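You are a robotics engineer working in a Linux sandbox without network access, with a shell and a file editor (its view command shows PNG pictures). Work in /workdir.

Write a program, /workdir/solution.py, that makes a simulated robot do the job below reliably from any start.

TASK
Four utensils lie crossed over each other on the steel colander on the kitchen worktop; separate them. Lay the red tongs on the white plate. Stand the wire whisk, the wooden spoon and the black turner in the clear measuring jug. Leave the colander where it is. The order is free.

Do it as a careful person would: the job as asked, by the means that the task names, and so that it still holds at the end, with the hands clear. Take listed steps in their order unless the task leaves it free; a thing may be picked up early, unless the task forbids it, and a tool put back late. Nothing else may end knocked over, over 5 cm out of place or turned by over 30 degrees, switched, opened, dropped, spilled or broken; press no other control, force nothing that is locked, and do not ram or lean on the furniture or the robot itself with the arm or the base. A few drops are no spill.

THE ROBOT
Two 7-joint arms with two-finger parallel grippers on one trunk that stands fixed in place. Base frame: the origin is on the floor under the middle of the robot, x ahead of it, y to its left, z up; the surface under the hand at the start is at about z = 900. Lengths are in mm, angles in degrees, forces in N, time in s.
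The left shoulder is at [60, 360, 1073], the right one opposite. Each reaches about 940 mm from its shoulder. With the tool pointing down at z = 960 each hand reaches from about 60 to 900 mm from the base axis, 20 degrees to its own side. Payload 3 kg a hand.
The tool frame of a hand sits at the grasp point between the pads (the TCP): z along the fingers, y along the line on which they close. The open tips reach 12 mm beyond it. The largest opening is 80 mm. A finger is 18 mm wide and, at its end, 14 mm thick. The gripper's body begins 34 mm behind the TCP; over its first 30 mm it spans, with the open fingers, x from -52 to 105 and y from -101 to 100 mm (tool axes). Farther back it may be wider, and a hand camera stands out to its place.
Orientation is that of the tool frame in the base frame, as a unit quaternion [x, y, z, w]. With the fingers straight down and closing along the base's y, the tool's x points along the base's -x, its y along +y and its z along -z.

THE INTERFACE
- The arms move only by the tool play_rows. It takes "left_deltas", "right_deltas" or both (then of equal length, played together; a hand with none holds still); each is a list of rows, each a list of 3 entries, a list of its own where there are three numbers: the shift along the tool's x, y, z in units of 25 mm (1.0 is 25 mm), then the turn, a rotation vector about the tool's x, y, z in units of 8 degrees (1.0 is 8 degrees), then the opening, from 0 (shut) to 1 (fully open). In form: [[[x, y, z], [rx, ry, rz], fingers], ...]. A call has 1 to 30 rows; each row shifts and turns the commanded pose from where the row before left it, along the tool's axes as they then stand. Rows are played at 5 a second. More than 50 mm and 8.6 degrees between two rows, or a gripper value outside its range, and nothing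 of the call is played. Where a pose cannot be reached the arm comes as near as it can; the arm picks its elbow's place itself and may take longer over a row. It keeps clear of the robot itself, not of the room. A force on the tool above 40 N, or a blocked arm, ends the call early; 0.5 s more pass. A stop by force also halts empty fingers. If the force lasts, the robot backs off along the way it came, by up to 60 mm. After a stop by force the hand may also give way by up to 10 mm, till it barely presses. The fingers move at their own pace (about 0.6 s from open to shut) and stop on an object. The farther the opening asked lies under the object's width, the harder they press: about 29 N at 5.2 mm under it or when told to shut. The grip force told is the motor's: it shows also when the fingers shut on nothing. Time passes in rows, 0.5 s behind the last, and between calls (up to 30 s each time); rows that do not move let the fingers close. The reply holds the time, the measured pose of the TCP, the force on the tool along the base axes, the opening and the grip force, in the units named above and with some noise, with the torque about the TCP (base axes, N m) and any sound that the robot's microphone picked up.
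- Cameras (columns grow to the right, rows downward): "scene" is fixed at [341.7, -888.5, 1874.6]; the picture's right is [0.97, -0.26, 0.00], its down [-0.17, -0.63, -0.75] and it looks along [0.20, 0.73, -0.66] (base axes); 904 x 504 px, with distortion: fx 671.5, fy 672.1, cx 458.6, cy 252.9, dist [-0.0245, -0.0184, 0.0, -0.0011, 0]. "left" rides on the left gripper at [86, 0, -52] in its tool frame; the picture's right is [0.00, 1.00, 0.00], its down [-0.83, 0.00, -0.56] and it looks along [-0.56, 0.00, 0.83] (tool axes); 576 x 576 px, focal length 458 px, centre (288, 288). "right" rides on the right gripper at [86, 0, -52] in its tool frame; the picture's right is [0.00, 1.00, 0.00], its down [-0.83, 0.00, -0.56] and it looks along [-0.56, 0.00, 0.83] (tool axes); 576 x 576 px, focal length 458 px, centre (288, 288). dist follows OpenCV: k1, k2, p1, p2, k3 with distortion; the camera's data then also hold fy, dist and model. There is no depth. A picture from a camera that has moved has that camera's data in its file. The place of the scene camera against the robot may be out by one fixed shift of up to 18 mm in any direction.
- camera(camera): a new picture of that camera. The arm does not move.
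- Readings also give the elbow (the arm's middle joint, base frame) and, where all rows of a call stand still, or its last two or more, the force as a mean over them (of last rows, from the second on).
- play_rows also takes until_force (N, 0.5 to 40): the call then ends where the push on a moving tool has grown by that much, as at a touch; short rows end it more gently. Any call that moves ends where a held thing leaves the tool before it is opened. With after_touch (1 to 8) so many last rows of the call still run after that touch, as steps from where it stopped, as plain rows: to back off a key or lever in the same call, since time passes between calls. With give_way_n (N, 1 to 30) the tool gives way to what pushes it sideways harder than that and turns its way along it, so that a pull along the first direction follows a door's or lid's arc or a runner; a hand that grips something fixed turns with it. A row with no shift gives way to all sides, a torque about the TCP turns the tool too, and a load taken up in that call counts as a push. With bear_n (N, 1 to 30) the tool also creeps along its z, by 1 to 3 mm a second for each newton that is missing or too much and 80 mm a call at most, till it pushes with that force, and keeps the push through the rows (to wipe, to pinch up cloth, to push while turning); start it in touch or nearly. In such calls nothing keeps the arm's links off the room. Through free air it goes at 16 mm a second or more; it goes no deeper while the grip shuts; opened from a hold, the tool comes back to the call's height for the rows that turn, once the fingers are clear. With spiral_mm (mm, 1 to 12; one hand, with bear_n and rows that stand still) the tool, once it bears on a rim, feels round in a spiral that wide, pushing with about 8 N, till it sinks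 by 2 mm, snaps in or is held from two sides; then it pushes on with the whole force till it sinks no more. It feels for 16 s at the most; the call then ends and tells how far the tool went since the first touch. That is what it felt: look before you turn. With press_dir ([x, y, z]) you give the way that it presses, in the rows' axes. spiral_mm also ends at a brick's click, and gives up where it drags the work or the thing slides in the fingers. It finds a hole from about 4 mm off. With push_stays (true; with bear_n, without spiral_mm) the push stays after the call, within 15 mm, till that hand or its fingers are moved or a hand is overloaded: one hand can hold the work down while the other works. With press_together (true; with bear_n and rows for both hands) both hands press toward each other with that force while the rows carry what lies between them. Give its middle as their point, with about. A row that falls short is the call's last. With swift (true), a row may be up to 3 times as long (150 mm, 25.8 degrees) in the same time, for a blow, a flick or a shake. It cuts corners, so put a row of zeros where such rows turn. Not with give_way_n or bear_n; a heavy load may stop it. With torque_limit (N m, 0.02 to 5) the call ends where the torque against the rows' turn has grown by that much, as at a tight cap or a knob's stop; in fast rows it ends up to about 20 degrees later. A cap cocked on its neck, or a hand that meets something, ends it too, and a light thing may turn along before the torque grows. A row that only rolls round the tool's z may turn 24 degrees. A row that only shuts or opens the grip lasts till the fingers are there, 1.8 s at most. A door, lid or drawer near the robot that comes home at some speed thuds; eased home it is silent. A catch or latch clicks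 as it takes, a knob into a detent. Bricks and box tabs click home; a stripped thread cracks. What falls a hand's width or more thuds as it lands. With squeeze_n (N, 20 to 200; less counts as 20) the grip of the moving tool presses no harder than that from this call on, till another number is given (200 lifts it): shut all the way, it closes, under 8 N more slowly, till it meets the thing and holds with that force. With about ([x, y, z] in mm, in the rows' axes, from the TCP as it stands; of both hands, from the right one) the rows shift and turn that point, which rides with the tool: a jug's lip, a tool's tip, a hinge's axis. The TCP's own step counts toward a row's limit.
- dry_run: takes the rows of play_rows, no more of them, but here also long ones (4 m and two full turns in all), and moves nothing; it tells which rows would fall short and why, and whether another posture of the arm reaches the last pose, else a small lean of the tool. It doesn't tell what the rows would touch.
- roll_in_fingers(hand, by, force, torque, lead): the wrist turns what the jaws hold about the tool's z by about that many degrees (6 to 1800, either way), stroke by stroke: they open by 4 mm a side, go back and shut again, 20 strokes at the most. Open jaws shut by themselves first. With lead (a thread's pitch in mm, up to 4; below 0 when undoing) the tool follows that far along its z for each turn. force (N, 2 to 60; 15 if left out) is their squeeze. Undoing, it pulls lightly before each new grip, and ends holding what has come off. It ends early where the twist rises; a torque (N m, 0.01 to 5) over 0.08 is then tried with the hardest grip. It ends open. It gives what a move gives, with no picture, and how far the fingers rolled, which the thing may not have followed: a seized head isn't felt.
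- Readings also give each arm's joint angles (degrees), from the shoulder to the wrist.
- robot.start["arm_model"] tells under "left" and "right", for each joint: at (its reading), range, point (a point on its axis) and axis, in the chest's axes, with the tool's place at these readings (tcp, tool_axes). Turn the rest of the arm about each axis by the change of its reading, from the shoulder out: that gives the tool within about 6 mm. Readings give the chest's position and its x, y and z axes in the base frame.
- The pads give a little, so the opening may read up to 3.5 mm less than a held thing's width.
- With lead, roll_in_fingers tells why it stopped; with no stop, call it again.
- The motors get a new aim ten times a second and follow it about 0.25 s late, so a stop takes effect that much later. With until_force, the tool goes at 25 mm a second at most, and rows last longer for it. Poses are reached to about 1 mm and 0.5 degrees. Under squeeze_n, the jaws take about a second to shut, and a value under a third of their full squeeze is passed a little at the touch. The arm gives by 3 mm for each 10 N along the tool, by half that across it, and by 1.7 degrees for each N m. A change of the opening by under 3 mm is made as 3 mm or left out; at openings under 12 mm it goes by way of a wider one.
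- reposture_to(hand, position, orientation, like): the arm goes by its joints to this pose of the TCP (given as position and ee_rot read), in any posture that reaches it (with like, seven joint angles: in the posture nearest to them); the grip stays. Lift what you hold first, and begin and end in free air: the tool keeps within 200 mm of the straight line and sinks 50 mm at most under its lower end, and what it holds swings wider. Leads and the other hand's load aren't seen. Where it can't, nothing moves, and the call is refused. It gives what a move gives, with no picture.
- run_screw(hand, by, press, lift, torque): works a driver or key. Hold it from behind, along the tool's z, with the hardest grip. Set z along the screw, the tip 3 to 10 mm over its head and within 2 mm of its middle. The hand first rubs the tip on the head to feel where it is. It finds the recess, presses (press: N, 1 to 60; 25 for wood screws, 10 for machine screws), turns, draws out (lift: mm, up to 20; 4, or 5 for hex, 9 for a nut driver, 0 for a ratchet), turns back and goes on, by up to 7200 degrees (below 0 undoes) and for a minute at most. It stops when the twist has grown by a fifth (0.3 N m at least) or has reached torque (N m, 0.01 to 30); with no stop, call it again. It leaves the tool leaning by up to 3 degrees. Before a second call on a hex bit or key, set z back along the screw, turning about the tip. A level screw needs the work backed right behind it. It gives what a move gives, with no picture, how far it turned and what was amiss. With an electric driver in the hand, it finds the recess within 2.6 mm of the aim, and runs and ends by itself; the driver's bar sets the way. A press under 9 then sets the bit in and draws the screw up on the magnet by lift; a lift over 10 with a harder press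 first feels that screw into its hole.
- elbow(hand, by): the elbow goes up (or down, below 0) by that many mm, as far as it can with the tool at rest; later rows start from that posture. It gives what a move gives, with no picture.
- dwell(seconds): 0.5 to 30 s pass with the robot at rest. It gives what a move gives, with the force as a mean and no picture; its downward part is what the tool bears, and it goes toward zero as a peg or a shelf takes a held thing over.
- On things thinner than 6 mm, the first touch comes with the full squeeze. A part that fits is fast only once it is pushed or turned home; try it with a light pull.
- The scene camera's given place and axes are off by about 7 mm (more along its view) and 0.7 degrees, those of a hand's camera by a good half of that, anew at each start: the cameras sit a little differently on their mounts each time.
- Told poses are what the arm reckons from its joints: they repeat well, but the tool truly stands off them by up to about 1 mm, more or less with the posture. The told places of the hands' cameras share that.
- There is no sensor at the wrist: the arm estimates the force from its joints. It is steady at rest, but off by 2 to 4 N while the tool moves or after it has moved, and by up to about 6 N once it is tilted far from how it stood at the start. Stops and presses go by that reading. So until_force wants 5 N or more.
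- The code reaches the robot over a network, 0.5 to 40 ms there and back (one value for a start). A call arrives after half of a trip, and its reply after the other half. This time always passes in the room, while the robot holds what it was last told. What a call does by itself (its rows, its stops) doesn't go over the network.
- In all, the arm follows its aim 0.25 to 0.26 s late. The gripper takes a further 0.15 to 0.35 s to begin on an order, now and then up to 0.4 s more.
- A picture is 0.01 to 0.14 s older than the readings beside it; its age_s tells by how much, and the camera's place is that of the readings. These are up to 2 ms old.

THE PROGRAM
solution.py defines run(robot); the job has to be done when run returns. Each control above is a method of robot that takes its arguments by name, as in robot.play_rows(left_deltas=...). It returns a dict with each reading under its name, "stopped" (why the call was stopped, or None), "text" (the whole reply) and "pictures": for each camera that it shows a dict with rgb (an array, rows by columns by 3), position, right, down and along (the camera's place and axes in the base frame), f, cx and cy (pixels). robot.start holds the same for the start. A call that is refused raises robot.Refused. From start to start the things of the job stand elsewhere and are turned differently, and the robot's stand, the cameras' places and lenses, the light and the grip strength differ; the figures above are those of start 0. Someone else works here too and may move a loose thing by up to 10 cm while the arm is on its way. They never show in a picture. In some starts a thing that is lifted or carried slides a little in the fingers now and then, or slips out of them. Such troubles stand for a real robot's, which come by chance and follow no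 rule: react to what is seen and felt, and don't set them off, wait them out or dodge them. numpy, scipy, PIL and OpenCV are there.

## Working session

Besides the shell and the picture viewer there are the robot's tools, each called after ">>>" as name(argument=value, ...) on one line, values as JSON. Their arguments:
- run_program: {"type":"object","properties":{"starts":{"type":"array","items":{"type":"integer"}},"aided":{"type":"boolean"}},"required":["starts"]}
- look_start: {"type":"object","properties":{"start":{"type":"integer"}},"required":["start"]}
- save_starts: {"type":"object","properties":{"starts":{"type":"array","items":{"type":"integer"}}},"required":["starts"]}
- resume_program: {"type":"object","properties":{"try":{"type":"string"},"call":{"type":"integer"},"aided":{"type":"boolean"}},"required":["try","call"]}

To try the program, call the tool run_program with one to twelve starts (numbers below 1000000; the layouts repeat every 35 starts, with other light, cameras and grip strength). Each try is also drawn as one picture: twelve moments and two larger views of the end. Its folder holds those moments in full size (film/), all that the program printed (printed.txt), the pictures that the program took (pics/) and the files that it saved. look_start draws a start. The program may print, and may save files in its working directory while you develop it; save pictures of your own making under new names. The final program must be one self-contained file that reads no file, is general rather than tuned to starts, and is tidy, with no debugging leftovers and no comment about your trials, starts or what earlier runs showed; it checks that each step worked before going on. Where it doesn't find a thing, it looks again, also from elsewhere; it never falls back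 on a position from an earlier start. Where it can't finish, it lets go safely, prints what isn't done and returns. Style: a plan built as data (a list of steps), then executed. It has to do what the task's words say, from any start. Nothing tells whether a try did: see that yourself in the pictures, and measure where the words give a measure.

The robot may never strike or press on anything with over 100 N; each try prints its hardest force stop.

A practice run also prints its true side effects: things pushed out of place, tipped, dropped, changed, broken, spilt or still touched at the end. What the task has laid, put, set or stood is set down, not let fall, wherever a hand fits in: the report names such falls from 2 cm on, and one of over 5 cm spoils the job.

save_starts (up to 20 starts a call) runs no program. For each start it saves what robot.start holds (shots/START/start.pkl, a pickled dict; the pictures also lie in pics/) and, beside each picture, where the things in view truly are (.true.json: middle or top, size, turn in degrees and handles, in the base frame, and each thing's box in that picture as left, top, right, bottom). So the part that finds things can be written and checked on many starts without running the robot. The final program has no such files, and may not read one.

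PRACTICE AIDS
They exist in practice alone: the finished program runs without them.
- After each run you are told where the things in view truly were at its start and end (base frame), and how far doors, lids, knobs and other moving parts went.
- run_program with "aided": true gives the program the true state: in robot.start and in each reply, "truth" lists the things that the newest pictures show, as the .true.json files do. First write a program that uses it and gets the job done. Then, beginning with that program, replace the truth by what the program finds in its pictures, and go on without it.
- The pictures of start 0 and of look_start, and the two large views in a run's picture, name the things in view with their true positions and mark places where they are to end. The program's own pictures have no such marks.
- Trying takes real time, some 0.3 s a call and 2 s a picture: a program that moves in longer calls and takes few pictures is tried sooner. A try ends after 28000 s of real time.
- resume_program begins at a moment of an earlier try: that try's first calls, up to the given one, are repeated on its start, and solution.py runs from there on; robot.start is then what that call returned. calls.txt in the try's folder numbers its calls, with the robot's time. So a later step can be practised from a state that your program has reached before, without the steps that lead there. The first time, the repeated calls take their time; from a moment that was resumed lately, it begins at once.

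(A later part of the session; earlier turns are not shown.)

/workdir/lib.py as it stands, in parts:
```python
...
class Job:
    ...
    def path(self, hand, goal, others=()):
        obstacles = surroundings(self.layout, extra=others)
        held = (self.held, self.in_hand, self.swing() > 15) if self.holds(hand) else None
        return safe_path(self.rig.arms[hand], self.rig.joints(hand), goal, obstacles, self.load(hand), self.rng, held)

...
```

```bash
cd /workdir; cat src/p4_plan.py
```

```text
# ---------------------------------------------------------------------------------- choosing grasps and places

APPROACH = 50.0             # straight run of the hand along its fingers, to and from a utensil
FINGER_PLAY = 24.0          # how much wider than the utensil the fingers open
LINK_MARGIN = 4.0
STANDING_GRIP = 185.0       # held at least this far from its handle's end, a utensil reaches the jug's floor
REGRASP_COST = 5.0
POOR_GRASP = 7.5            # a grasp that costs more is not one to count on
SKEW = 28.0                 # a thin shaft may be met askew by this angle; it turns square as the fingers shut
BEARING = 7.0               # raised by this much, a utensil bears the one that lies across it
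LEAN_WAYS = np.arange(0, 360, 15.0)
DOWNWARD = np.diag([-1.0, 1.0, -1.0])


@dataclass
class Grasp:
    in_hand: np.ndarray     # the utensil's pose in the tool frame
    met: np.ndarray         # the same before the fingers shut
    skew: float
    width: float
    cost: float
    kind: tuple             # grasps of one kind allow much the same places

    @property
    def opening(self):
        return min(4 * np.ceil((self.width + FINGER_PLAY + abs(self.skew) / 4) / 4), 80.0)

    @property
    def along(self):
        return inverse(self.in_hand)[0, 3]


@dataclass
class Visit:
    """A straight way in, a grasp or release at tool, and a straight way out."""
    hand: str
    grasp: Grasp
    at: np.ndarray          # the utensil's pose
    rise: np.ndarray        # the shift from there to where it is clear of things
    entry: np.ndarray       # joints at which the way in begins
    tool: np.ndarray
    leave: np.ndarray       # tool pose at which the way out ends
    exit: np.ndarray        # joints there
    cost: float


@dataclass
class Places:
    """Poses at which a utensil may be let go, their costs, and the shifts from which it is lowered onto them."""
    where: str
    centre: np.ndarray      # where that vessel stood when they were chosen
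    poses: np.ndarray
    cost: np.ndarray
    rises: np.ndarray
    bars: tuple = ()        # the utensils that may well be out of reach once this one is there


@dataclass
class Route:
    pick: Visit
    place: Visit
    places: Places
    cost: float


def held_balls(name, in_hand):
    return placed(tongs_balls(8) if name == "tongs" else UTENSILS[name].balls, in_hand)


def backed(tools, distance):
    return shifted(tools, -distance * tools[..., :3, 2])


def shortfall(gap, enough):
    """0 for a gap that is enough, rising to 1 for none."""
    return np.clip(1 - gap / enough, 0, None) ** 2


def cheapest(group, cost):
    """The index of the cheapest entry in each group."""
    order = np.lexsort((cost, group))
    return order[np.unique(group[order], return_index=True)[1]]


@cache
def grasps_of(name):
    """Every way to close the fingers across the utensil without the hand's body meeting it.

    Skew grasps are kept where they let the hand come more from the side, which adds to its reach.
    """
    utensil, found = UTENSILS[name], []
    for x, z, width in utensil.grips:
        flat = not utensil.is_round or (name == "spoon" and width > 20)
        rolls = np.arange(-50, 51, 10) if flat else np.arange(-80, 81, 10)
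        face, pitch, roll, flip, shallow, skew = grid(
            utensil.faces, np.arange(-60, 61, 10), rolls, (0, 180), (0, 3, 5, 6.5, 8) if width < 35 else (0, 2.5),
            (0, -SKEW, SKEW) if width < 15 else (0,))
        rotation = turn("XY", face + roll, pitch) @ DOWNWARD @ turn("z", flip)
        in_hand = inverse(pose([x, 0, z] - shallow[:, None] * rotation[:, :, 2], rotation))
        met = in_hand @ pose((x, 0, 0), turn("z", skew)) @ pose((-x, 0, 0))
        useful = (np.abs(met[:, 2, 1]) > np.abs(in_hand[:, 2, 1]) + 0.1) & (np.abs(roll) <= 40) & (shallow <= 5)
        body, kept = np.zeros(len(met)), useful | (skew == 0)
        balls = apply(np.array([in_hand[kept], met[kept]]), utensil.balls[:, :3])
        body[kept] = (ball_gap(balls, HAND_BALLS) - utensil.balls[:, 3]).min((0, 2))
        cost = (((x - utensil.balance) / 90) ** 2 + (pitch / 65) ** 2 + (shallow / 5) ** 2
                + (roll / (25 if flat else 60)) ** 2 + (skew / 17) ** 2 + shortfall(body, 10)
                + 2 * (flat and utensil.is_round))
        found += [Grasp(in_hand[i], met[i], skew[i], width, cost[i],
                        (x // 25, face[i], pitch[i], flip[i], skew[i], roll[i] // 20 * flat))
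                  for i in np.flatnonzero(body > 1)]
    return found


def work_postures(arm, tools, entries, leaves, obstacles, carried):
    """Postures in which the arm can run entry - tool - leave: (index, entry joints, exit joints, cost)."""
    index, joints = arm.postures(tools, step=4.0, slack=6.0)
    gap = link_gap(arm, joints, obstacles, carried)
    slack, ends = arm.slack(joints), np.stack([joints, joints])
    for side, targets in enumerate((entries, leaves)):
        for share in (0.5, 1.0):
            good = gap > LINK_MARGIN
            index, joints, gap, slack, ends = index[good], joints[good], gap[good], slack[good], ends[:, good]
            target = shifted(tools[index], share * (targets[index, :3, 3] - tools[index, :3, 3]))
            q, there = arm.follow(ends[side], target)
            smooth = there & (np.abs(q - ends[side]).max(1) < 32) & (q[:, 3] > 32) & (arm.slack(q) > 4)
            gap = np.where(smooth, np.minimum(gap, link_gap(arm, q, obstacles, carried)), 0)
            slack, ends[side] = np.minimum(slack, arm.slack(q)), q
    cost = 2 * shortfall(gap, 36) + 1.5 * shortfall(slack, 30) + 1.5 * shortfall(joints[:, 3] - 27, 30)
    cost += 0.7 * shortfall(np.abs(joints[:, 5]), 20) + shortfall(100 - np.abs(joints[:, 0]), 40)
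    good = gap > LINK_MARGIN
    return index[good], ends[0, good], ends[1, good], cost[good]


def grasping_gap(tools, grasps, squeezes, obstacles):
    """The hand's least gap as it comes in and shuts.  The fingertips may all but touch the worktop."""
    obstacles = replace(obstacles, kitchen=shifted(obstacles.kitchen, -5 * UP))
    gap = np.where(apply(tools, finger_balls(40)[:, :3])[..., 2].min(1) < TOP + 2.5, 0.0, FAR)
    sizes = np.array([(grasp.opening, 10 if squeezes else grasp.width - 4) for grasp in grasps]).reshape(-1, 2)
    for opening, shut in np.unique(sizes, axis=0):
        fingers = np.concatenate([finger_balls(width) for width in np.arange(shut, opening, 16)])
        stages = [(hand_balls(opening), distance) for distance in (0, 12, 25, APPROACH)] + [(fingers, 0)]
        for balls, distance in stages:
            some = np.flatnonzero((sizes == (opening, shut)).all(1) & (gap > 0))
            gap[some] = np.minimum(gap[some], obstacles.gap_at(backed(tools[some], distance), balls) - distance / 10)
    return gap


def pick_options(arm, name, at, obstacles, enough=40, least=0.0, shunned=()):
    """Visits that take the utensil, at least so far from its end; the best of each kind, cheapest first.

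    shunned: distances from its end at which a grasp has failed.
    """
    grasps = [g for g in grasps_of(name) if g.kind[0] * 25 + 25 > least and g.along >= least - 6]
    tools = at @ inverse(np.array([g.met for g in grasps]))
    wrist = backed(tools, TOOL_LENGTH)[:, :3, 3]
    chosen = np.flatnonzero((tools[:, 2, 2] < -0.1) & (np.linalg.norm(wrist - arm.shoulder, axis=1) < 810)
                            & (obstacles.gap(backed(tools, TOOL_LENGTH + 38)[:, None, :3, 3], 52) > LINK_MARGIN))
    askew = np.array([i for i in chosen if grasps[i].skew], int)
    squared = tools[askew] @ np.reshape([grasps[i].in_hand for i in askew], (-1, 4, 4))
    chosen = np.setdiff1d(chosen, askew[obstacles.gap_at(shifted(squared, BEARING * UP), UTENSILS[name].balls) < 0])
    gap = grasping_gap(tools[chosen], [grasps[i] for i in chosen], name == "tongs", obstacles)
    chosen, gap = chosen[gap > 2], gap[gap > 2]
    cost = np.array([grasps[i].cost + 2 * sum(abs(grasps[i].along - x) < 25 for x in shunned) for i in chosen])
    cost = cost + 5 * shortfall(gap, 10)
    inward = unit((arm.shoulder - at[:3, 3]) * [1, 1, 0])
    best, waiting = {}, list(np.argsort(cost))
    while waiting and len(best) < enough:
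        batch, waiting = np.array(waiting[:120]), waiting[120:]
        some = tools[chosen[batch]]
        leaves = shifted(some, 42 * UP + 10 * inward)
        index, entry, out, strain = work_postures(arm, some, backed(some, APPROACH), leaves, obstacles, HAND_BALLS)
        for i in cheapest(index, strain):
            grasp, total = grasps[chosen[batch[index[i]]]], cost[batch[index[i]]] + strain[i]
            if grasp.kind not in best or total < best[grasp.kind].cost:
                best[grasp.kind] = Visit(arm.hand, grasp, at, 100 * UP, entry[i], some[index[i]],
                                         leaves[index[i]], out[i], total)
        waiting = [i for i in waiting
                   if grasps[chosen[i]].kind not in best or cost[i] + 0.3 < best[grasps[chosen[i]].kind].cost]
    return sorted(best.values(), key=lambda v: v.cost)


def headroom(arm, joints, obstacles, carried):
    """The tool pose to which the hand can rise in a straight line, drawing in toward the shoulder if it must."""
    tool = arm.tool(joints)
    inward = unit((arm.shoulder - tool[:3, 3]) * [1, 1, 0])
    ways, joints = UP + np.outer((0, 0.3, 0.6, 1.0), inward), np.tile(joints, (4, 1))
    going = np.ones(4, bool)
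    least = min(full_gap(arm, joints[:1], obstacles, carried)[0] - 2, 12)
    best = tool
    for height in range(10, 81, 10):
        targets = shifted(np.tile(tool, (4, 1, 1)), height * ways)
        joints, there = arm.follow(joints, targets)
        going &= there & (joints[:, 3] > 32) & (arm.slack(joints) > 4)
        going &= full_gap(arm, joints, obstacles, carried) > least
        if going.any():
            best = targets[going.argmax()]
    return best


def resting(name, poses, height):
    """The poses, raised or lowered till the utensil's lowest point is at that height."""
    balls = UTENSILS[name].balls
    lowest = poses[..., 2, 3] + (poses[..., 2, :3] @ balls[:, :3].T - balls[:, 3]).min(-1)
    return shifted(poses, (height - lowest)[..., None] * UP)


@cache
def leaning_poses(name):
    """Poses in a jug at the origin: the handle's end on the floor, the shaft just short of the rim."""
    balls = UTENSILS[name].balls
    spin, lane, lean, foot = grid(np.arange(0, 360, 30), np.arange(-33, 34, 11),
                                  np.arange(12, 37), np.arange(-42, 13, 2))
    keep = (np.hypot(foot + np.tan(np.radians(lean)) * (JUG_RIM - JUG_FLOOR), lane) - JUG_MOUTH + 18) ** 2 < 18 ** 2
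    spin, lane, lean, foot = (a[keep & (np.hypot(foot, lane) < JUG_FOOT - 5)] for a in (spin, lane, lean, foot))
    poses = resting(name, pose(np.stack([foot, lane, 0 * foot], -1), turn("YX", lean - 90, spin)), JUG_FLOOR + 2)
    gaps = vessel_gap(apply(poses, balls[:, :3]), (0, 0), JUG_WALL[1:]) - balls[:, 3]
    good = np.flatnonzero(gaps.min(1) > 2.5)
    rim_gap = gaps[:, balls[:, 0] > 100].min(1)
    cost = ((35 - lean) / 14) ** 2 + (rim_gap / 12) ** 2 + 0.5 * shortfall(gaps.min(1), 7)
    best = good[cheapest((spin * 1000 + lane * 10 + (foot > -15))[good], cost[good])]
    return poses[best], cost[best]


def settled(name, jug, ways):
    """How a utensil comes to rest in the jug when it leans these ways."""
    return resting(name, pose(jug[:3, 3] - 40 * heading(ways), turn("ZY", ways, 34 - 90)), JUG_FLOOR)


def lean_way(jug, poses):
    """The bearing at which leaning utensils cross the jug's rim."""
    at_rim = poses[..., :3, 3] + poses[..., :3, 0] * ((JUG_RIM - poses[..., 2, 3]) / poses[..., 2, 0])[..., None]
    return np.degrees(np.arctan2(at_rim[..., 1] - jug[1, 3], at_rim[..., 0] - jug[0, 3]))


def clear_places(where, name, poses, ways, layout, room):
    """Keep the places onto which the utensil can be lowered without meeting other things, by the best of the ways.

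    ways: for each way down, its rises and its costs.
    """
    obstacles, costs = surroundings(layout, (name, where)), []
    for rises, cost in ways:
        gap = np.full(len(poses), FAR)
        for share in np.linspace(0, 1, 9):
            some = gap > room / 16
            raised = shifted(poses, share * rises)[some]
            gap[some] = np.minimum(gap[some], obstacles.gap_at(raised, UTENSILS[name].balls))
        costs.append(np.where(gap > room / 16, cost + 3 * shortfall(gap, room), np.inf))
    cost, rises = np.min(costs, 0), np.choose(np.argmin(costs, 0)[:, None], [rises for rises, _ in ways])
    good = np.isfinite(cost)
    return Places(where, layout.things[where][:3, 3], poses[good], cost[good], rises[good])


def jug_places(name, layout, hindrance):
    """hindrance: what leaning each of the LEAN_WAYS costs the work still to come."""
    jug, (poses, cost) = layout.things["jug"], leaning_poses(name)
    bearings = pose(jug[:3, 3], turn("z", LEAN_WAYS))
    poses, cost = (bearings[:, None] @ poses).reshape(-1, 4, 4), np.tile(cost, len(bearings))
    cost = cost + np.interp(lean_way(jug, poses), LEAN_WAYS, hindrance, period=360)
    foot, lean = (poses[:, :3, 3] - jug[:3, 3]) * [1, 1, 0], unit(poses[:, :3, 0] * [1, 1, 0])
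    inward = np.maximum(-dot(foot, lean), 0)[:, None] * lean        # brings the foot through the mouth clear of the rim
    ways = [((JUG_RIM - JUG_FLOOR + 20) * UP + share * inward,
             cost + 2 * shortfall(JUG_MOUTH - 10 - np.linalg.norm(foot + 0.85 * share * inward, axis=1), 30))
            for share in (0.25, 0.75)]
    return clear_places("jug", name, poses, ways, layout, 14)


def plate_places(layout):
    """The tongs lying across the plate, their middle over its middle."""
    way, along, across, roll = grid(np.arange(0, 360, 10), (-18, 0, 18), (-18, 0, 18), (-14, 0, 14))
    poses = (pose(layout.things["plate"][:3, 3] + (PLATE_RIM + 16) * UP, turn("z", way))
             @ pose(np.stack([along - UTENSILS["tongs"].length / 2, across, 0 * way], -1), turn("x", roll)))
    cost = (along ** 2 + across ** 2) / 600 + (roll / 11) ** 2
    return clear_places("plate", "tongs", poses, [(70 * UP, cost)], layout, 20)


def spare_places(name, layout, arms):
    """Free spots to lay a utensil down for a new grasp, best with its head toward a shoulder at a handy distance."""
    utensil = UTENSILS[name]
    spins = np.arange(-90, 91, 30) if name == "whisk" else np.arange(-40, 41, 20)
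    x, y, way, face, spin, drop = grid(np.arange(-500, -99, 50), np.arange(-1000, -99, 50), np.arange(0, 360, 20),
                                       utensil.faces, spins, (4, 11))
    middles = pose(np.stack([x, y, 0 * x], -1), turn("ZYX", way, -utensil.slope, face + spin))
    local = middles @ pose((-utensil.length / 2, 0, 0))
    ends = apply(local, np.array([(0, 0, 0), (utensil.length, 0, 0)]))
    on_hob = (ends[..., 1] < WORKTOP[1] - 30).all(1) & (ends[..., 1] > -1070).all(1)
    good = (ends[..., 0] > WORKTOP[0] + 50).all(1) & (on_hob | (ends[..., 1] > WORKTOP[1] + 30).all(1))
    poses = resting(name, layout.kitchen @ local[good], TOP + drop[good])
    neck = apply(poses, np.array([(200.0, 0, 0)]))[:, 0]
    reach = [(neck - arm.shoulder) * [1, 1, 0] for arm in arms]
    cost = np.min([((np.linalg.norm(r, axis=1) - 620) / 130) ** 2 + (angle_between(-r, poses[:, :3, 0]) / 50) ** 2
                   for r in reach], 0) + (0.5 * on_hob + (spin / 35) ** 2 * (name != "whisk") + drop / 20)[good]
    obstacles = surroundings(layout, (name,))
    for height in (110, 240):       # room for the hand and the wrist that will take it again
        cost += 6 * shortfall(obstacles.gap((neck + height * (UP + poses[:, :3, 0] / 2))[:, None], 45), 60)
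    poses, cost = poses[cost < 8], cost[cost < 8]
    over_plate = np.array([(*layout.things["plate"][:2, 3], TOP + 55, PLATE_RADIUS - 10)])
    good = surroundings(layout, (name,), [over_plate]).gap_at(shifted(poses, 45 * UP), utensil.balls) > 30
    return Places("spare spot", None, poses[good], cost[good], np.tile(70 * UP, (good.sum(), 1)))


def crossing(name, top, layout):
    """The point at which the utensil top lies on this one."""
    points = placed(UTENSILS[top].balls, layout.things[top])[:, :3]
    return points[ball_gap(points, placed(UTENSILS[name].balls, layout.things[name])).argmin()]


def remoteness(points, arms):
    """How far the points are from the nearer shoulder."""
    return np.min([np.linalg.norm(points - arm.shoulder, axis=-1) for arm in arms.values()], 0)


def rim_places(name, top, layout, arms):
    """Poses to which a utensil can be slid so that it brings the top nearer, and still bridges the colander."""
    utensil, centre, load = UTENSILS[name], layout.things["colander"][:3, 3], crossing(name, top, layout)
    shifts = np.column_stack(grid(np.arange(-70, 71, 5), np.arange(-70, 71, 5), [0]))
    points = [*on_axis(layout.things[name], 16, utensil.length - 16, utensil.balance - 25, utensil.balance + 25), load]
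    outside = np.linalg.norm((points + shifts[:, None] - centre)[..., :2], axis=-1) > RIM_RADIUS
    gain = remoteness(load, arms) - remoteness(load + shifts, arms)
    good = (outside == (True, True, False, False, False)).all(1) & (gain > 12)
    obstacles = surroundings(layout, (name, top, "colander"))
    for share in (0.5, 1.0):
        good &= obstacles.gap_at(shifted(layout.things[name], share * shifts + BEARING * UP), utensil.balls) > 0
    cost = np.linalg.norm(shifts, axis=1) / 15 + (gain[good].max(initial=0) - gain) / 4
    return Places("colander", centre, shifted(layout.things[name], shifts[good]), cost[good], -shifts[good])


def place_options(arm, name, grasp, places, obstacles, start, most=40):
    """Visits that set the held utensil down, cheapest first, counting the way from the joints start."""
    tools = places.poses @ inverse(grasp.in_hand)
    outward = unit((tools[:, :3, 3] - arm.shoulder) * [1, 1, 0])
    wrist = backed(tools, TOOL_LENGTH)[:, :3, 3]
    swing = np.arccos(np.clip(((arm.tool(start)[:3, :3] * tools[:, :3, :3]).sum((1, 2)) - 1) / 2, -1, 1))
    chosen = np.flatnonzero((tools[:, 2, 2] < 0.2) & (dot(tools[:, :3, 2], outward) > -0.6)
                            & (np.linalg.norm(wrist - arm.shoulder, axis=1) < 810))
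    chosen = chosen[obstacles.gap(wrist[chosen, None], 55) > LINK_MARGIN]
    chosen = chosen[np.argsort((places.cost + 0.4 * swing)[chosen])[:900]]
    balls, gap = hand_balls(grasp.opening), np.full(len(chosen), FAR)
    spare = 0 if places.where == "spare spot" else 3
    for back, up in ((0, 0), (0.5, 0), (1, 0), (0, 0.2), (0, 0.4), (0, 0.7), (0, 1)):
        moved = shifted(backed(tools[chosen], back * APPROACH), up * places.rises[chosen])
        gap = np.minimum(gap, obstacles.gap_at(moved, balls) - 4 * (back + up > 0))
        chosen, gap = chosen[gap > spare], gap[gap > spare]
    cost = places.cost[chosen] + (2.5 * shortfall(gap, 22) if spare else shortfall(gap, 6))
    order = np.argsort(cost + 0.4 * swing[chosen])
    load, visits = np.concatenate([HAND_BALLS, held_balls(name, grasp.in_hand)]), []
    for first in range(0, len(order), most):
        batch = order[first:first + most]
        if visits and cost[batch].min() + 1.5 > min(v.cost for v in visits):
            break
        some, poses, rises = (each[chosen[batch]] for each in (tools, places.poses, places.rises))
        leaves = backed(some, APPROACH)
        index, entry, out, strain = work_postures(arm, some, shifted(some, rises), leaves, obstacles, load)
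        total = cost[batch][index] + strain + joint_distance(entry, start) / 80
        visits += [Visit(arm.hand, grasp, poses[k], rises[k], entry[i], some[k], leaves[k], out[i], total[i])
                   for i in cheapest(index, total) for k in [index[i]]]
    return sorted(visits, key=lambda v: v.cost)


def later_costs(name, layout, arms, later):
    """For each later utensil in reach, the cost of taking it while this one leans each of the LEAN_WAYS in the jug.

    It may come to rest there steeper than foreseen.
    """
    standing = apply(settled(name, layout.things["jug"], LEAN_WAYS), UTENSILS[name].balls[:, :3])
    radii = UTENSILS[name].balls @ (0.07, 0, 0, 1)
    options, obstacles = defaultdict(list), surroundings(layout, (name, *later))
    for other, arm in product(later, arms.values()):
        for least, extra in ((STANDING_GRIP, 0), (0, REGRASP_COST / 2)):
            for visit in pick_options(arm, other, layout.things[other], obstacles, 15, least):
                links, tools = arm.balls(np.array([visit.entry, visit.exit]))
                body = [np.column_stack([part, LINK_RADII + LINK_SPARE]) for part in links]
                body += [placed(hand_balls(50), tool) for tool in (*tools, visit.tool)]
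                gap = (ball_gap(standing, np.concatenate(body)) - radii).min(1)
                options[other].append(visit.cost + extra + 8 * shortfall(np.maximum(gap, -10), 45))
    return {other: np.min(costs, 0) for other, costs in options.items()}


def pairings(arms, name, picks, places, obstacles, budget=14):
    """Routes from the most promising picks to the places, cheapest first."""
    found = []
    for count, pick in enumerate(sorted(picks, key=lambda v: v.cost)):
        if count >= (budget if found else 4 * budget) or (found and pick.cost + 1 > min(r.cost for r in found)):
            break
        found += [Route(pick, place, places, pick.cost + place.cost)
                  for place in place_options(arms[pick.hand], name, pick.grasp, places, obstacles, pick.exit)[:2]]
    return sorted(found, key=lambda route: route.cost)


def goal_places(name, layout, arms, later):
    """The places at the utensil's goal.  In the jug it is to lean clear of the later work, give or take a little."""
    if name == "tongs":
        return plate_places(layout)
    outward = (layout.things["jug"][:3, 3] - (arms["left"].shoulder + arms["right"].shoulder) / 2) * [1, 1, 0]
    toward_robot = np.maximum(angle_between(heading(LEAN_WAYS), outward) - 60, 0)
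    hindrance = any(other != "tongs" for other in later) * (toward_robot / 60) ** 2
    costs = later_costs(name, layout, arms, later)
    for cost in costs.values():
        mean = np.mean([np.roll(cost, step) for step in range(-2, 3)], 0)
        hindrance += mean - mean.min()
    bars = tuple(other for other, cost in costs.items() if np.median(cost) > max(POOR_GRASP, cost.min() + 2))
    return replace(jug_places(name, layout, hindrance), bars=bars)


def transfers(arms, name, layout, goal, detour, shunned):
    """Routes that take the utensil to its goal, or at the extra cost detour to a spare spot, cheapest first."""
    obstacles, at = surroundings(layout, (name,)), layout.things[name]
    least = STANDING_GRIP if goal.where == "jug" else 0.0
    picks = [v for arm in arms.values() for v in pick_options(arm, name, at, obstacles, 40, least, shunned)]
    found = pairings(arms, name, picks, goal, obstacles)
    if not found or found[0].cost > detour + 2:
        spots = spare_places(name, layout, arms.values())
        picks = [v for arm in arms.values() for v in pick_options(arm, name, at, obstacles, 15, 0, shunned)]
        found += [replace(route, cost=route.cost + detour)
                  for route in pairings(arms, name, picks, spots, obstacles, 6)]
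    return sorted(found, key=lambda route: route.cost)


def slides(arms, name, top, layout):
    """Routes that slide a utensil over the colander's rim with the top on it, cheapest first."""
    picks = [v for arm in arms.values()
             for v in pick_options(arm, name, layout.things[name], surroundings(layout, (name,)))]
    return pairings(arms, name, picks, rim_places(name, top, layout, arms), surroundings(layout, (name, top)))


# ---------------------------------------------------------------------------------- choosing where to look from

def hidden(eyes, points, balls, kitchen):
    """Which points (n, 3) the balls and the furniture hide from each eye (m, 3): (m, n)."""
    sight = points - eyes[:, None]
    to_ball = balls[:, :3] - eyes[:, None]
    length = np.linalg.norm(sight, axis=-1)[..., None]
    along = sight @ np.swapaxes(to_ball, 1, 2) / length
    behind = (dot(to_ball, to_ball)[:, None] - along ** 2 < balls[:, 3] ** 2) & (along > 0) & (along < length - 8)
    return behind.any(-1) | (free_sight(kitchen, eyes[:, None], sight) < 1)


def look_postures(arm, mount, points, blockers, liking, obstacles, start):
    """Postures in which the hand's camera shows the points, best first.  liking(sights) is the cost of a direction."""
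    middle = (points.min(0) + points.max(0)) / 2
    way, height, distance = grid(np.arange(0, 360, 15), np.arange(20, 81, 12), np.arange(280, 701, 60))
    facing = turn("ZY", way, 90 + height)
    eyes = middle - distance[:, None] * facing[:, :, 2]
    unseen = in_batches(lambda some: hidden(some, points, blockers, obstacles.kitchen), eyes, 100)
    cost = distance / 130 + liking(facing[:, :, 2]) + 10 * unseen.mean(1)
    near = (np.linalg.norm(eyes - arm.shoulder, axis=1) < 850) & (obstacles.gap(eyes[:, None], 25) > 40)
    index, roll = grid(np.flatnonzero(near), np.arange(0, 360, 20))
    cameras = pose(eyes[index], facing[index] @ turn("z", roll) @ turn("x", -4))
    seen = apply(inverse(cameras), points)
    right, down = np.abs(seen[..., 0] / seen[..., 2]), seen[..., 1] / seen[..., 2]
    cut_off = (np.maximum(right, np.abs(down)) > 0.58) | ((right > 0.35) & (down > 0.27))      # or behind a finger
    cost, tools = cost[index] + 14 * cut_off.mean(1), cameras @ inverse(mount)
    order, found = np.argsort(cost), []
    for first in range(0, len(order), 300):
        batch = order[first:first + 300]
        if found and cost[batch[0]] + 0.6 > min(found)[0]:
            break
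        batch = batch[obstacles.gap_at(tools[batch], HAND_BALLS) > 35]
        index, joints = arm.postures(tools[batch], step=15.0, slack=10.0)
        gap = full_gap(arm, joints, obstacles, hand_balls(80))
        total = cost[batch][index] + joint_distance(joints, start) / 90 + 4 * shortfall(gap, FAR) + 99 * (gap < 25)
        found += [(total[i], tuple(joints[i])) for i in cheapest(index, total) if gap[i] >= 25]
    return [np.array(joints) for _, joints in sorted(found)]
```

```bash
cd /workdir; cat > dev/m.py <<'EOF'
import sys,glob,os
from PIL import Image,ImageDraw
# m.py RUNDIR from to [size] [cams]
run,a,b=sys.argv[1],int(sys.argv[2]),int(sys.argv[3]); S=int(sys.argv[4]) if len(sys.argv)>4 else 300
cams=sys.argv[5] if len(sys.argv)>5 else 'lrs'
fs=[f for f in sorted(glob.glob(f'runs/{run}/pics/*.png'),key=lambda f:int(os.path.basename(f).split('_')[0])) if a<=int(os.path.basename(f).split('_')[0])<=b and os.path.basename(f).split('_')[1][0] in cams]
n=min(len(fs),1800//S); im=Image.new('RGB',(n*S,-(-len(fs)//n)*S))
for i,f in enumerate(fs):
    p=Image.open(f).convert('RGB')
    if p.width>600: p=p.crop((260,20,740,500))
    p=p.resize((S,S),Image.LANCZOS); ImageDraw.Draw(p).text((3,3),os.path.basename(f),fill=(255,0,255)); im.paste(p,(i%n*S,i//n*S))
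im.save('v/m.png'); print(len(fs))
EOF
python3 dev/m.py 027_start1010 75 140 300
```

```text
22
```

View /workdir/v/m.png

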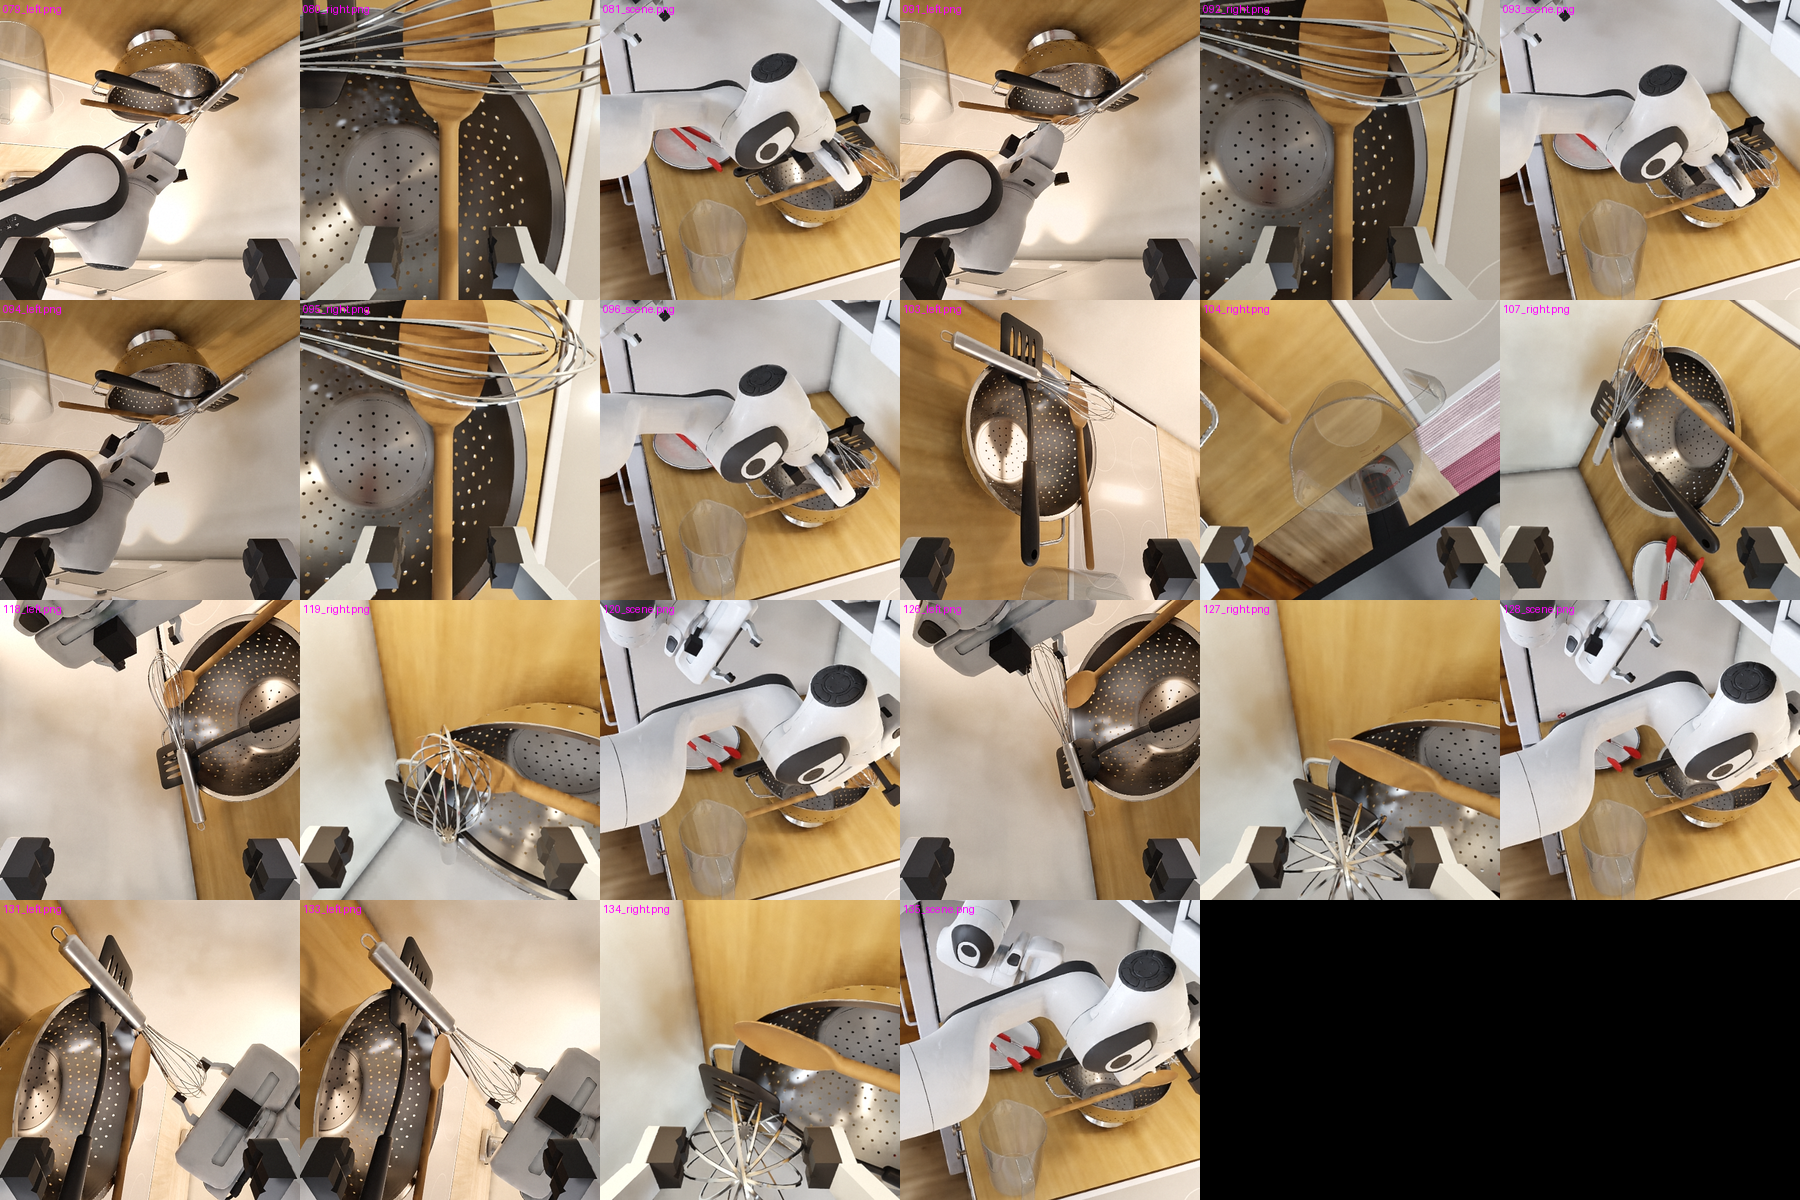

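```bash
cd /workdir; python3 - <<'EOF'
from PIL import Image,ImageDraw
fs=['103_left','118_left','126_left','131_left','133_left','151_left','119_right','127_right','134_right','120_scene','135_scene','153_scene']
S=450; im=Image.new('RGB',(4*S,3*S))
for i,f in enumerate(fs):
    p=Image.open(f'runs/027_start1010/pics/{f}.png').convert('RGB')
    if p.width>600: p=p.crop((400,170,730,500))
    p=p.resize((S,S),Image.LANCZOS); ImageDraw.Draw(p).text((3,3),f,fill=(255,0,255)); im.paste(p,(i%4*S,i//4*S))
im.save('v/m.png')
EOF
```

```text
(no output)
```

View /workdir/v/m.png

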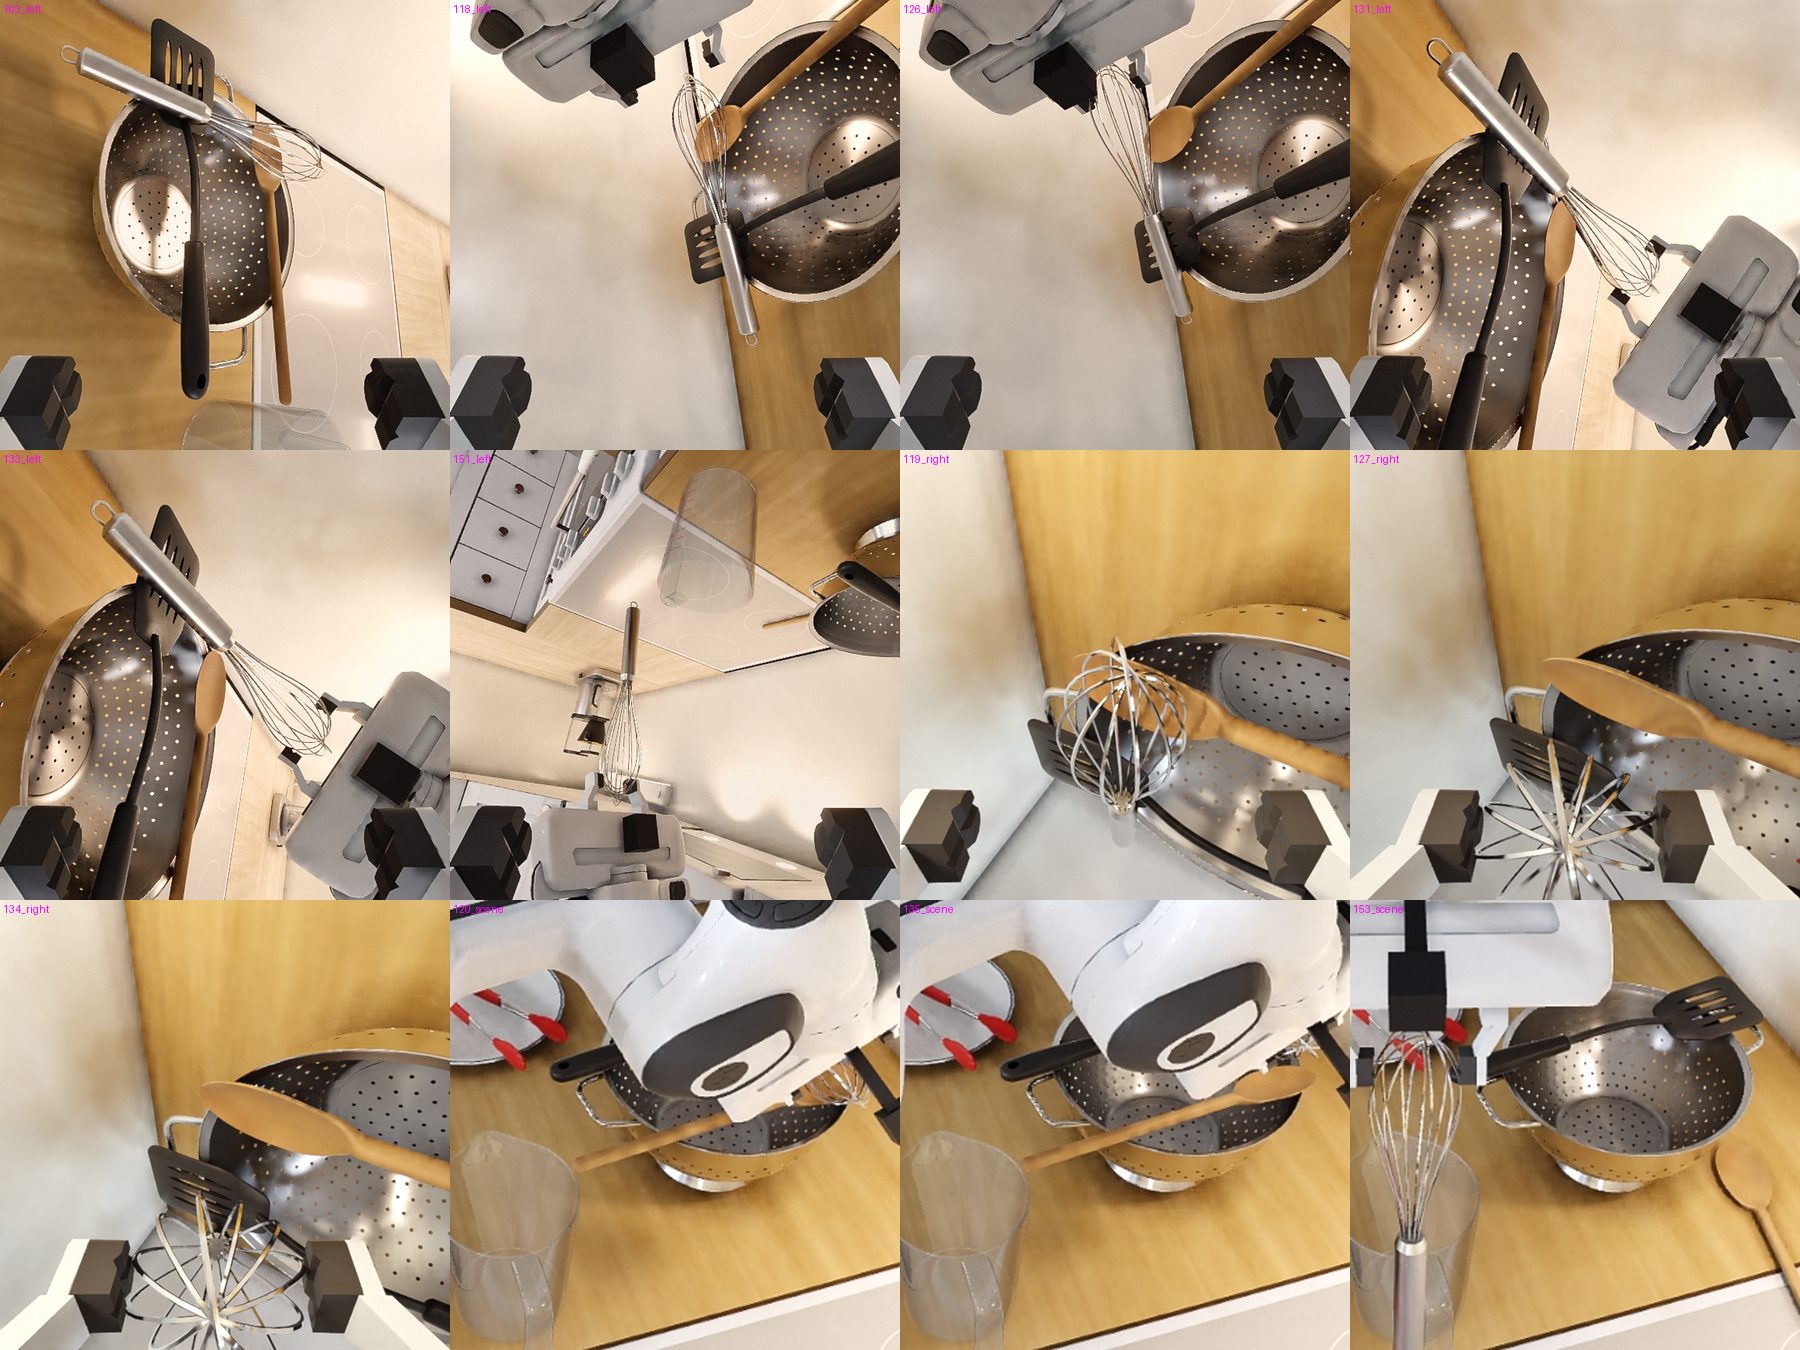

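```bash
cd /workdir; grep -n "def link_gap" src/p3_world.py; sed -n '/^def link_gap/,$p' src/p3_world.py; cat src/p5_rig.py
```

```text
108:def link_gap(arm, joints, obstacles, carried):
def link_gap(arm, joints, obstacles, carried):
    """The least gap of the links from the obstacles and from the carried balls (tool frame)."""
    def least(some):
        links, tools = arm.balls(some)
        moving, far_back = LINK_OF_BALL >= 2, LINK_OF_BALL <= 4
        seen_from_tool = (links[:, far_back] - tools[:, None, :3, 3]) @ tools[:, :3, :3]
        return np.min([obstacles.gap(links[:, moving], LINK_RADII[moving] + LINK_SPARE), elbow_room(arm, links),
                       (ball_gap(seen_from_tool, carried) - LINK_RADII[far_back]).min(-1)], 0)
    return in_batches(least, np.reshape(joints, (-1, 7)), 1000).reshape(np.shape(joints)[:-1])


def full_gap(arm, joints, obstacles, carried):
    return np.minimum(link_gap(arm, joints, obstacles, carried), obstacles.gap_at(arm.tool(joints), carried))


# ---------------------------------------------------------------------------------- paths

JOINT_WEIGHT = np.array([1.0, 1.0, 0.8, 0.8, 0.5, 0.5, 0.35])
PATH_MARGIN = 22.0
SWAY, DROOP = 0.2, 0.25     # by how much a held utensil may swing and sink, for each mm from the fingers


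def joint_distance(a, b):
    return np.linalg.norm((a - b) * JOINT_WEIGHT, axis=-1)


def joint_line(a, b):
    return np.linspace(a, b, int(joint_distance(a, b) / 0.7) + 2)


def find_path(arm, start, goal, free, rng, rounds):
    """Corners of a joint path on which free(joints) holds: two trees grown together, then cut short."""
    def reach(a, b):
        line = joint_line(a, b)[1:]
        good = free(line)
        return (b, True) if good.all() else (line[max(good.argmin() - 2, 0)] if good[:3].all() else None, False)

    def grow(tree, target, longest):
        near = int(joint_distance(np.array([node for node, _ in tree]), target).argmin())
        share = min(1.0, longest / max(joint_distance(tree[near][0], target), 1e-6))
        node, whole = reach(tree[near][0], tree[near][0] + share * (target - tree[near][0]))
        if node is not None:
            tree.append((node, near))
        return node, whole and share == 1

    def branch(tree):
        nodes, i = [], len(tree) - 1
        while i >= 0:
            nodes.append(tree[i][0])
            i = tree[i][1]
        return nodes

    if reach(start, goal)[1]:
        return [start, goal]
    trees = [(start, -1)], [(goal, -1)]
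    for k in range(rounds):
        spread = rng.uniform(4, 15 + 50 * k / rounds) / JOINT_WEIGHT
        targets = np.clip(start + rng.random((40, 1)) * (goal - start) + rng.normal(size=(40, 7)) * spread,
                          arm.low + 6, arm.high - 6)
        node, _ = grow(trees[k % 2], targets[free(targets).argmax()], 30)
        if node is not None and grow(trees[1 - k % 2], node, np.inf)[1]:
            break
    else:
        return None
    path = branch(trees[0])[::-1] + branch(trees[1])[1:]
    for _ in range(60):
        if len(path) < 3:
            break
        i, j = np.sort(rng.choice(len(path) - 1, 2, replace=False))
        a, b = (path[n] + rng.random() * (path[n + 1] - path[n]) for n in (i, j))
        if reach(a, b)[1]:
            path[i + 1:j + 1] = [a, b]
    corners = [path[0]]
    while len(path) > 1:
        path = path[next((j for j in range(len(path) - 1, 1, -1) if reach(path[0], path[j])[1]), 1):]
        corners.append(path[0])
    return corners


def hanging(tools, name, in_hand):
    """The poses of a held utensil that has swung down between the pads."""
    (x, _, z), (down_x, _, down_z) = on_axis(in_hand, UTENSILS[name].balance)[0], -tools[:, 2, :3].T
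    swing = np.degrees(np.arctan2(z * down_x - x * down_z, z * down_z + x * down_x))
    return tools @ pose(rotation=turn("y", swing * np.hypot(down_x, down_z))) @ in_hand


def load_room(tools, obstacles, name, in_hand, is_loose):
    """The gap that a held utensil keeps even if it turns in the fingers, and how well it is over the worktop.

    For one that is loose in them, also the gap that it keeps if it swings right down.
    """
    balls = placed(UTENSILS[name].balls, in_hand)
    points = apply(tools, balls[:, :3])
    points[..., 2] -= DROOP * np.linalg.norm((points - tools[:, None, :3, 3])[..., :2], axis=-1)
    swayed = balls[:, 3] + SWAY * np.maximum(np.linalg.norm(balls[:, :3], axis=1) - 110, 0)
    weight = apply(inverse(obstacles.kitchen) @ tools, on_axis(in_hand, UTENSILS[name].balance))[:, 0]
    room = [obstacles.gap(points, swayed) + PATH_MARGIN / 2, (weight[:, 0] - WORKTOP[0]) / 2]
    return room + [obstacles.gap_at(hanging(tools, name, in_hand), UTENSILS[name].balls)] if is_loose else room


def safe_path(arm, start, goal, obstacles, carried, rng, held=None):
    """A joint path that keeps clear wherever its ends allow.  held: a utensil's name, pose in hand, looseness."""
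    def room(joints):
        more = load_room(arm.tool(joints), obstacles, *held) if held else []
        return np.column_stack([full_gap(arm, joints, obstacles, carried), *more])

    ends = np.array([start, goal])
    at_ends = room(ends) - 1.5
    for growth, rounds in (((2, 2, 2, 2), 150), ((2, 0.3, 0.7, 1), 200), ((2, 0.3, 0.7, -9), 200),
                           ((0.7, 0, 0, -9), 300), ((0, -9, 0, -9), 500)):
        def free(joints):
            wanted = at_ends + joint_distance(joints[:, None], ends)[..., None] * growth[:at_ends.shape[1]]
            return (room(joints) > np.minimum(wanted.min(1), PATH_MARGIN)).all(1)
        path = find_path(arm, start, goal, free, rng, rounds)
        if path:
            return path
    return None

# ---------------------------------------------------------------------------------- driving the robot

class Rig:
    """The robot: its latest readings, and moves that report what went wrong."""

    def __init__(self, robot):
        self.robot, self.now = robot, robot.start
        self.arms = {hand: Arm(hand, robot.start) for hand in HANDS}
        self.asked = {hand: 80.0 for hand in HANDS}         # the opening that each hand is told to keep
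        self.mounts = {}                                    # the pose of each camera on what carries it
        for name in CAMERAS:
            picture = robot.start["pictures"][name]
            axes = np.column_stack([picture["right"], picture["down"], picture["along"]])
            self.mounts[name] = inverse(self.carrier(name)) @ pose(picture["position"], axes)

    def joints(self, hand):
        return np.array(self.now[hand + "_joint angles"], float)

    def tool(self, hand):
        return pose(self.now[hand + "_position"], Rotation.from_quat(self.now[hand + "_ee_rot"]).as_matrix())

    def carrier(self, camera):
        return self.tool(camera) if camera in HANDS else pose()

    def camera(self, name):
        return self.carrier(name) @ self.mounts[name]

    def width(self, hand):
        return self.now[hand + "_grip_width"]

    def body(self, hand, joints=None, opening=80.0, spare=25.0):
        """Balls round a whole arm, with some room to spare."""
        links, tool = self.arms[hand].balls(self.joints(hand) if joints is None else joints)
        balls = np.concatenate([np.column_stack([links, LINK_RADII]), placed(hand_balls(opening), tool)])
        return balls + [0, 0, 0, spare]

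    def play(self, hand, rows, **options):
        for first in range(0, len(rows), 30):
            self.now = self.robot.play_rows(**{hand + "_deltas": rows[first:first + 30]}, **options)
            if self.now["stopped"]:
                break
        return self.now["stopped"]

    def glide(self, hand, target, speed=70.0, **options):
        """Move the tool in a straight line; gives the reason if it was stopped on the way."""
        start = self.tool(hand)
        shift = target[:3, 3] - start[:3, 3]
        twist = Rotation.from_matrix(start[:3, :3].T @ target[:3, :3]).as_rotvec()
        count = int(max(np.linalg.norm(shift) * 5 / speed, np.degrees(np.linalg.norm(twist)) / 5)) + 1
        rows = [[(Rotation.from_rotvec(-twist * i / count).apply(shift @ start[:3, :3]) / count / 25).tolist(),
                 (np.degrees(twist) / count / 8).tolist(), self.asked[hand] / 80] for i in range(count)]
        return self.play(hand, rows, **options)

    def fingers(self, hand, *openings):
        self.asked[hand] = openings[-1]
        self.play(hand, [[[0, 0, 0], [0, 0, 0], w / 80] for w in (*openings, openings[-1])])

    def swing(self, hand, corners, stride):
        """Follow a joint path; gives the reason if it was stopped on the way."""
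        for a, b in zip(corners, corners[1:]):
            for joints in np.linspace(a, b, int(joint_distance(a, b) / stride) + 2)[1:]:
                elbow, tool = self.arms[hand].frames(joints)[[3, 7]]
                self.now = self.robot.reposture_to(
                    hand=hand, position=tool[:3, 3].tolist(), like=joints.tolist(),
                    orientation=Rotation.from_matrix(tool[:3, :3]).as_quat().tolist())
                if self.now["stopped"]:
                    return self.now["stopped"]
                if np.linalg.norm(self.now[hand + "_elbow"] - elbow[:3, 3]) > 45:
                    raise Astray(f"the {hand} elbow went another way than planned")
        return None
```

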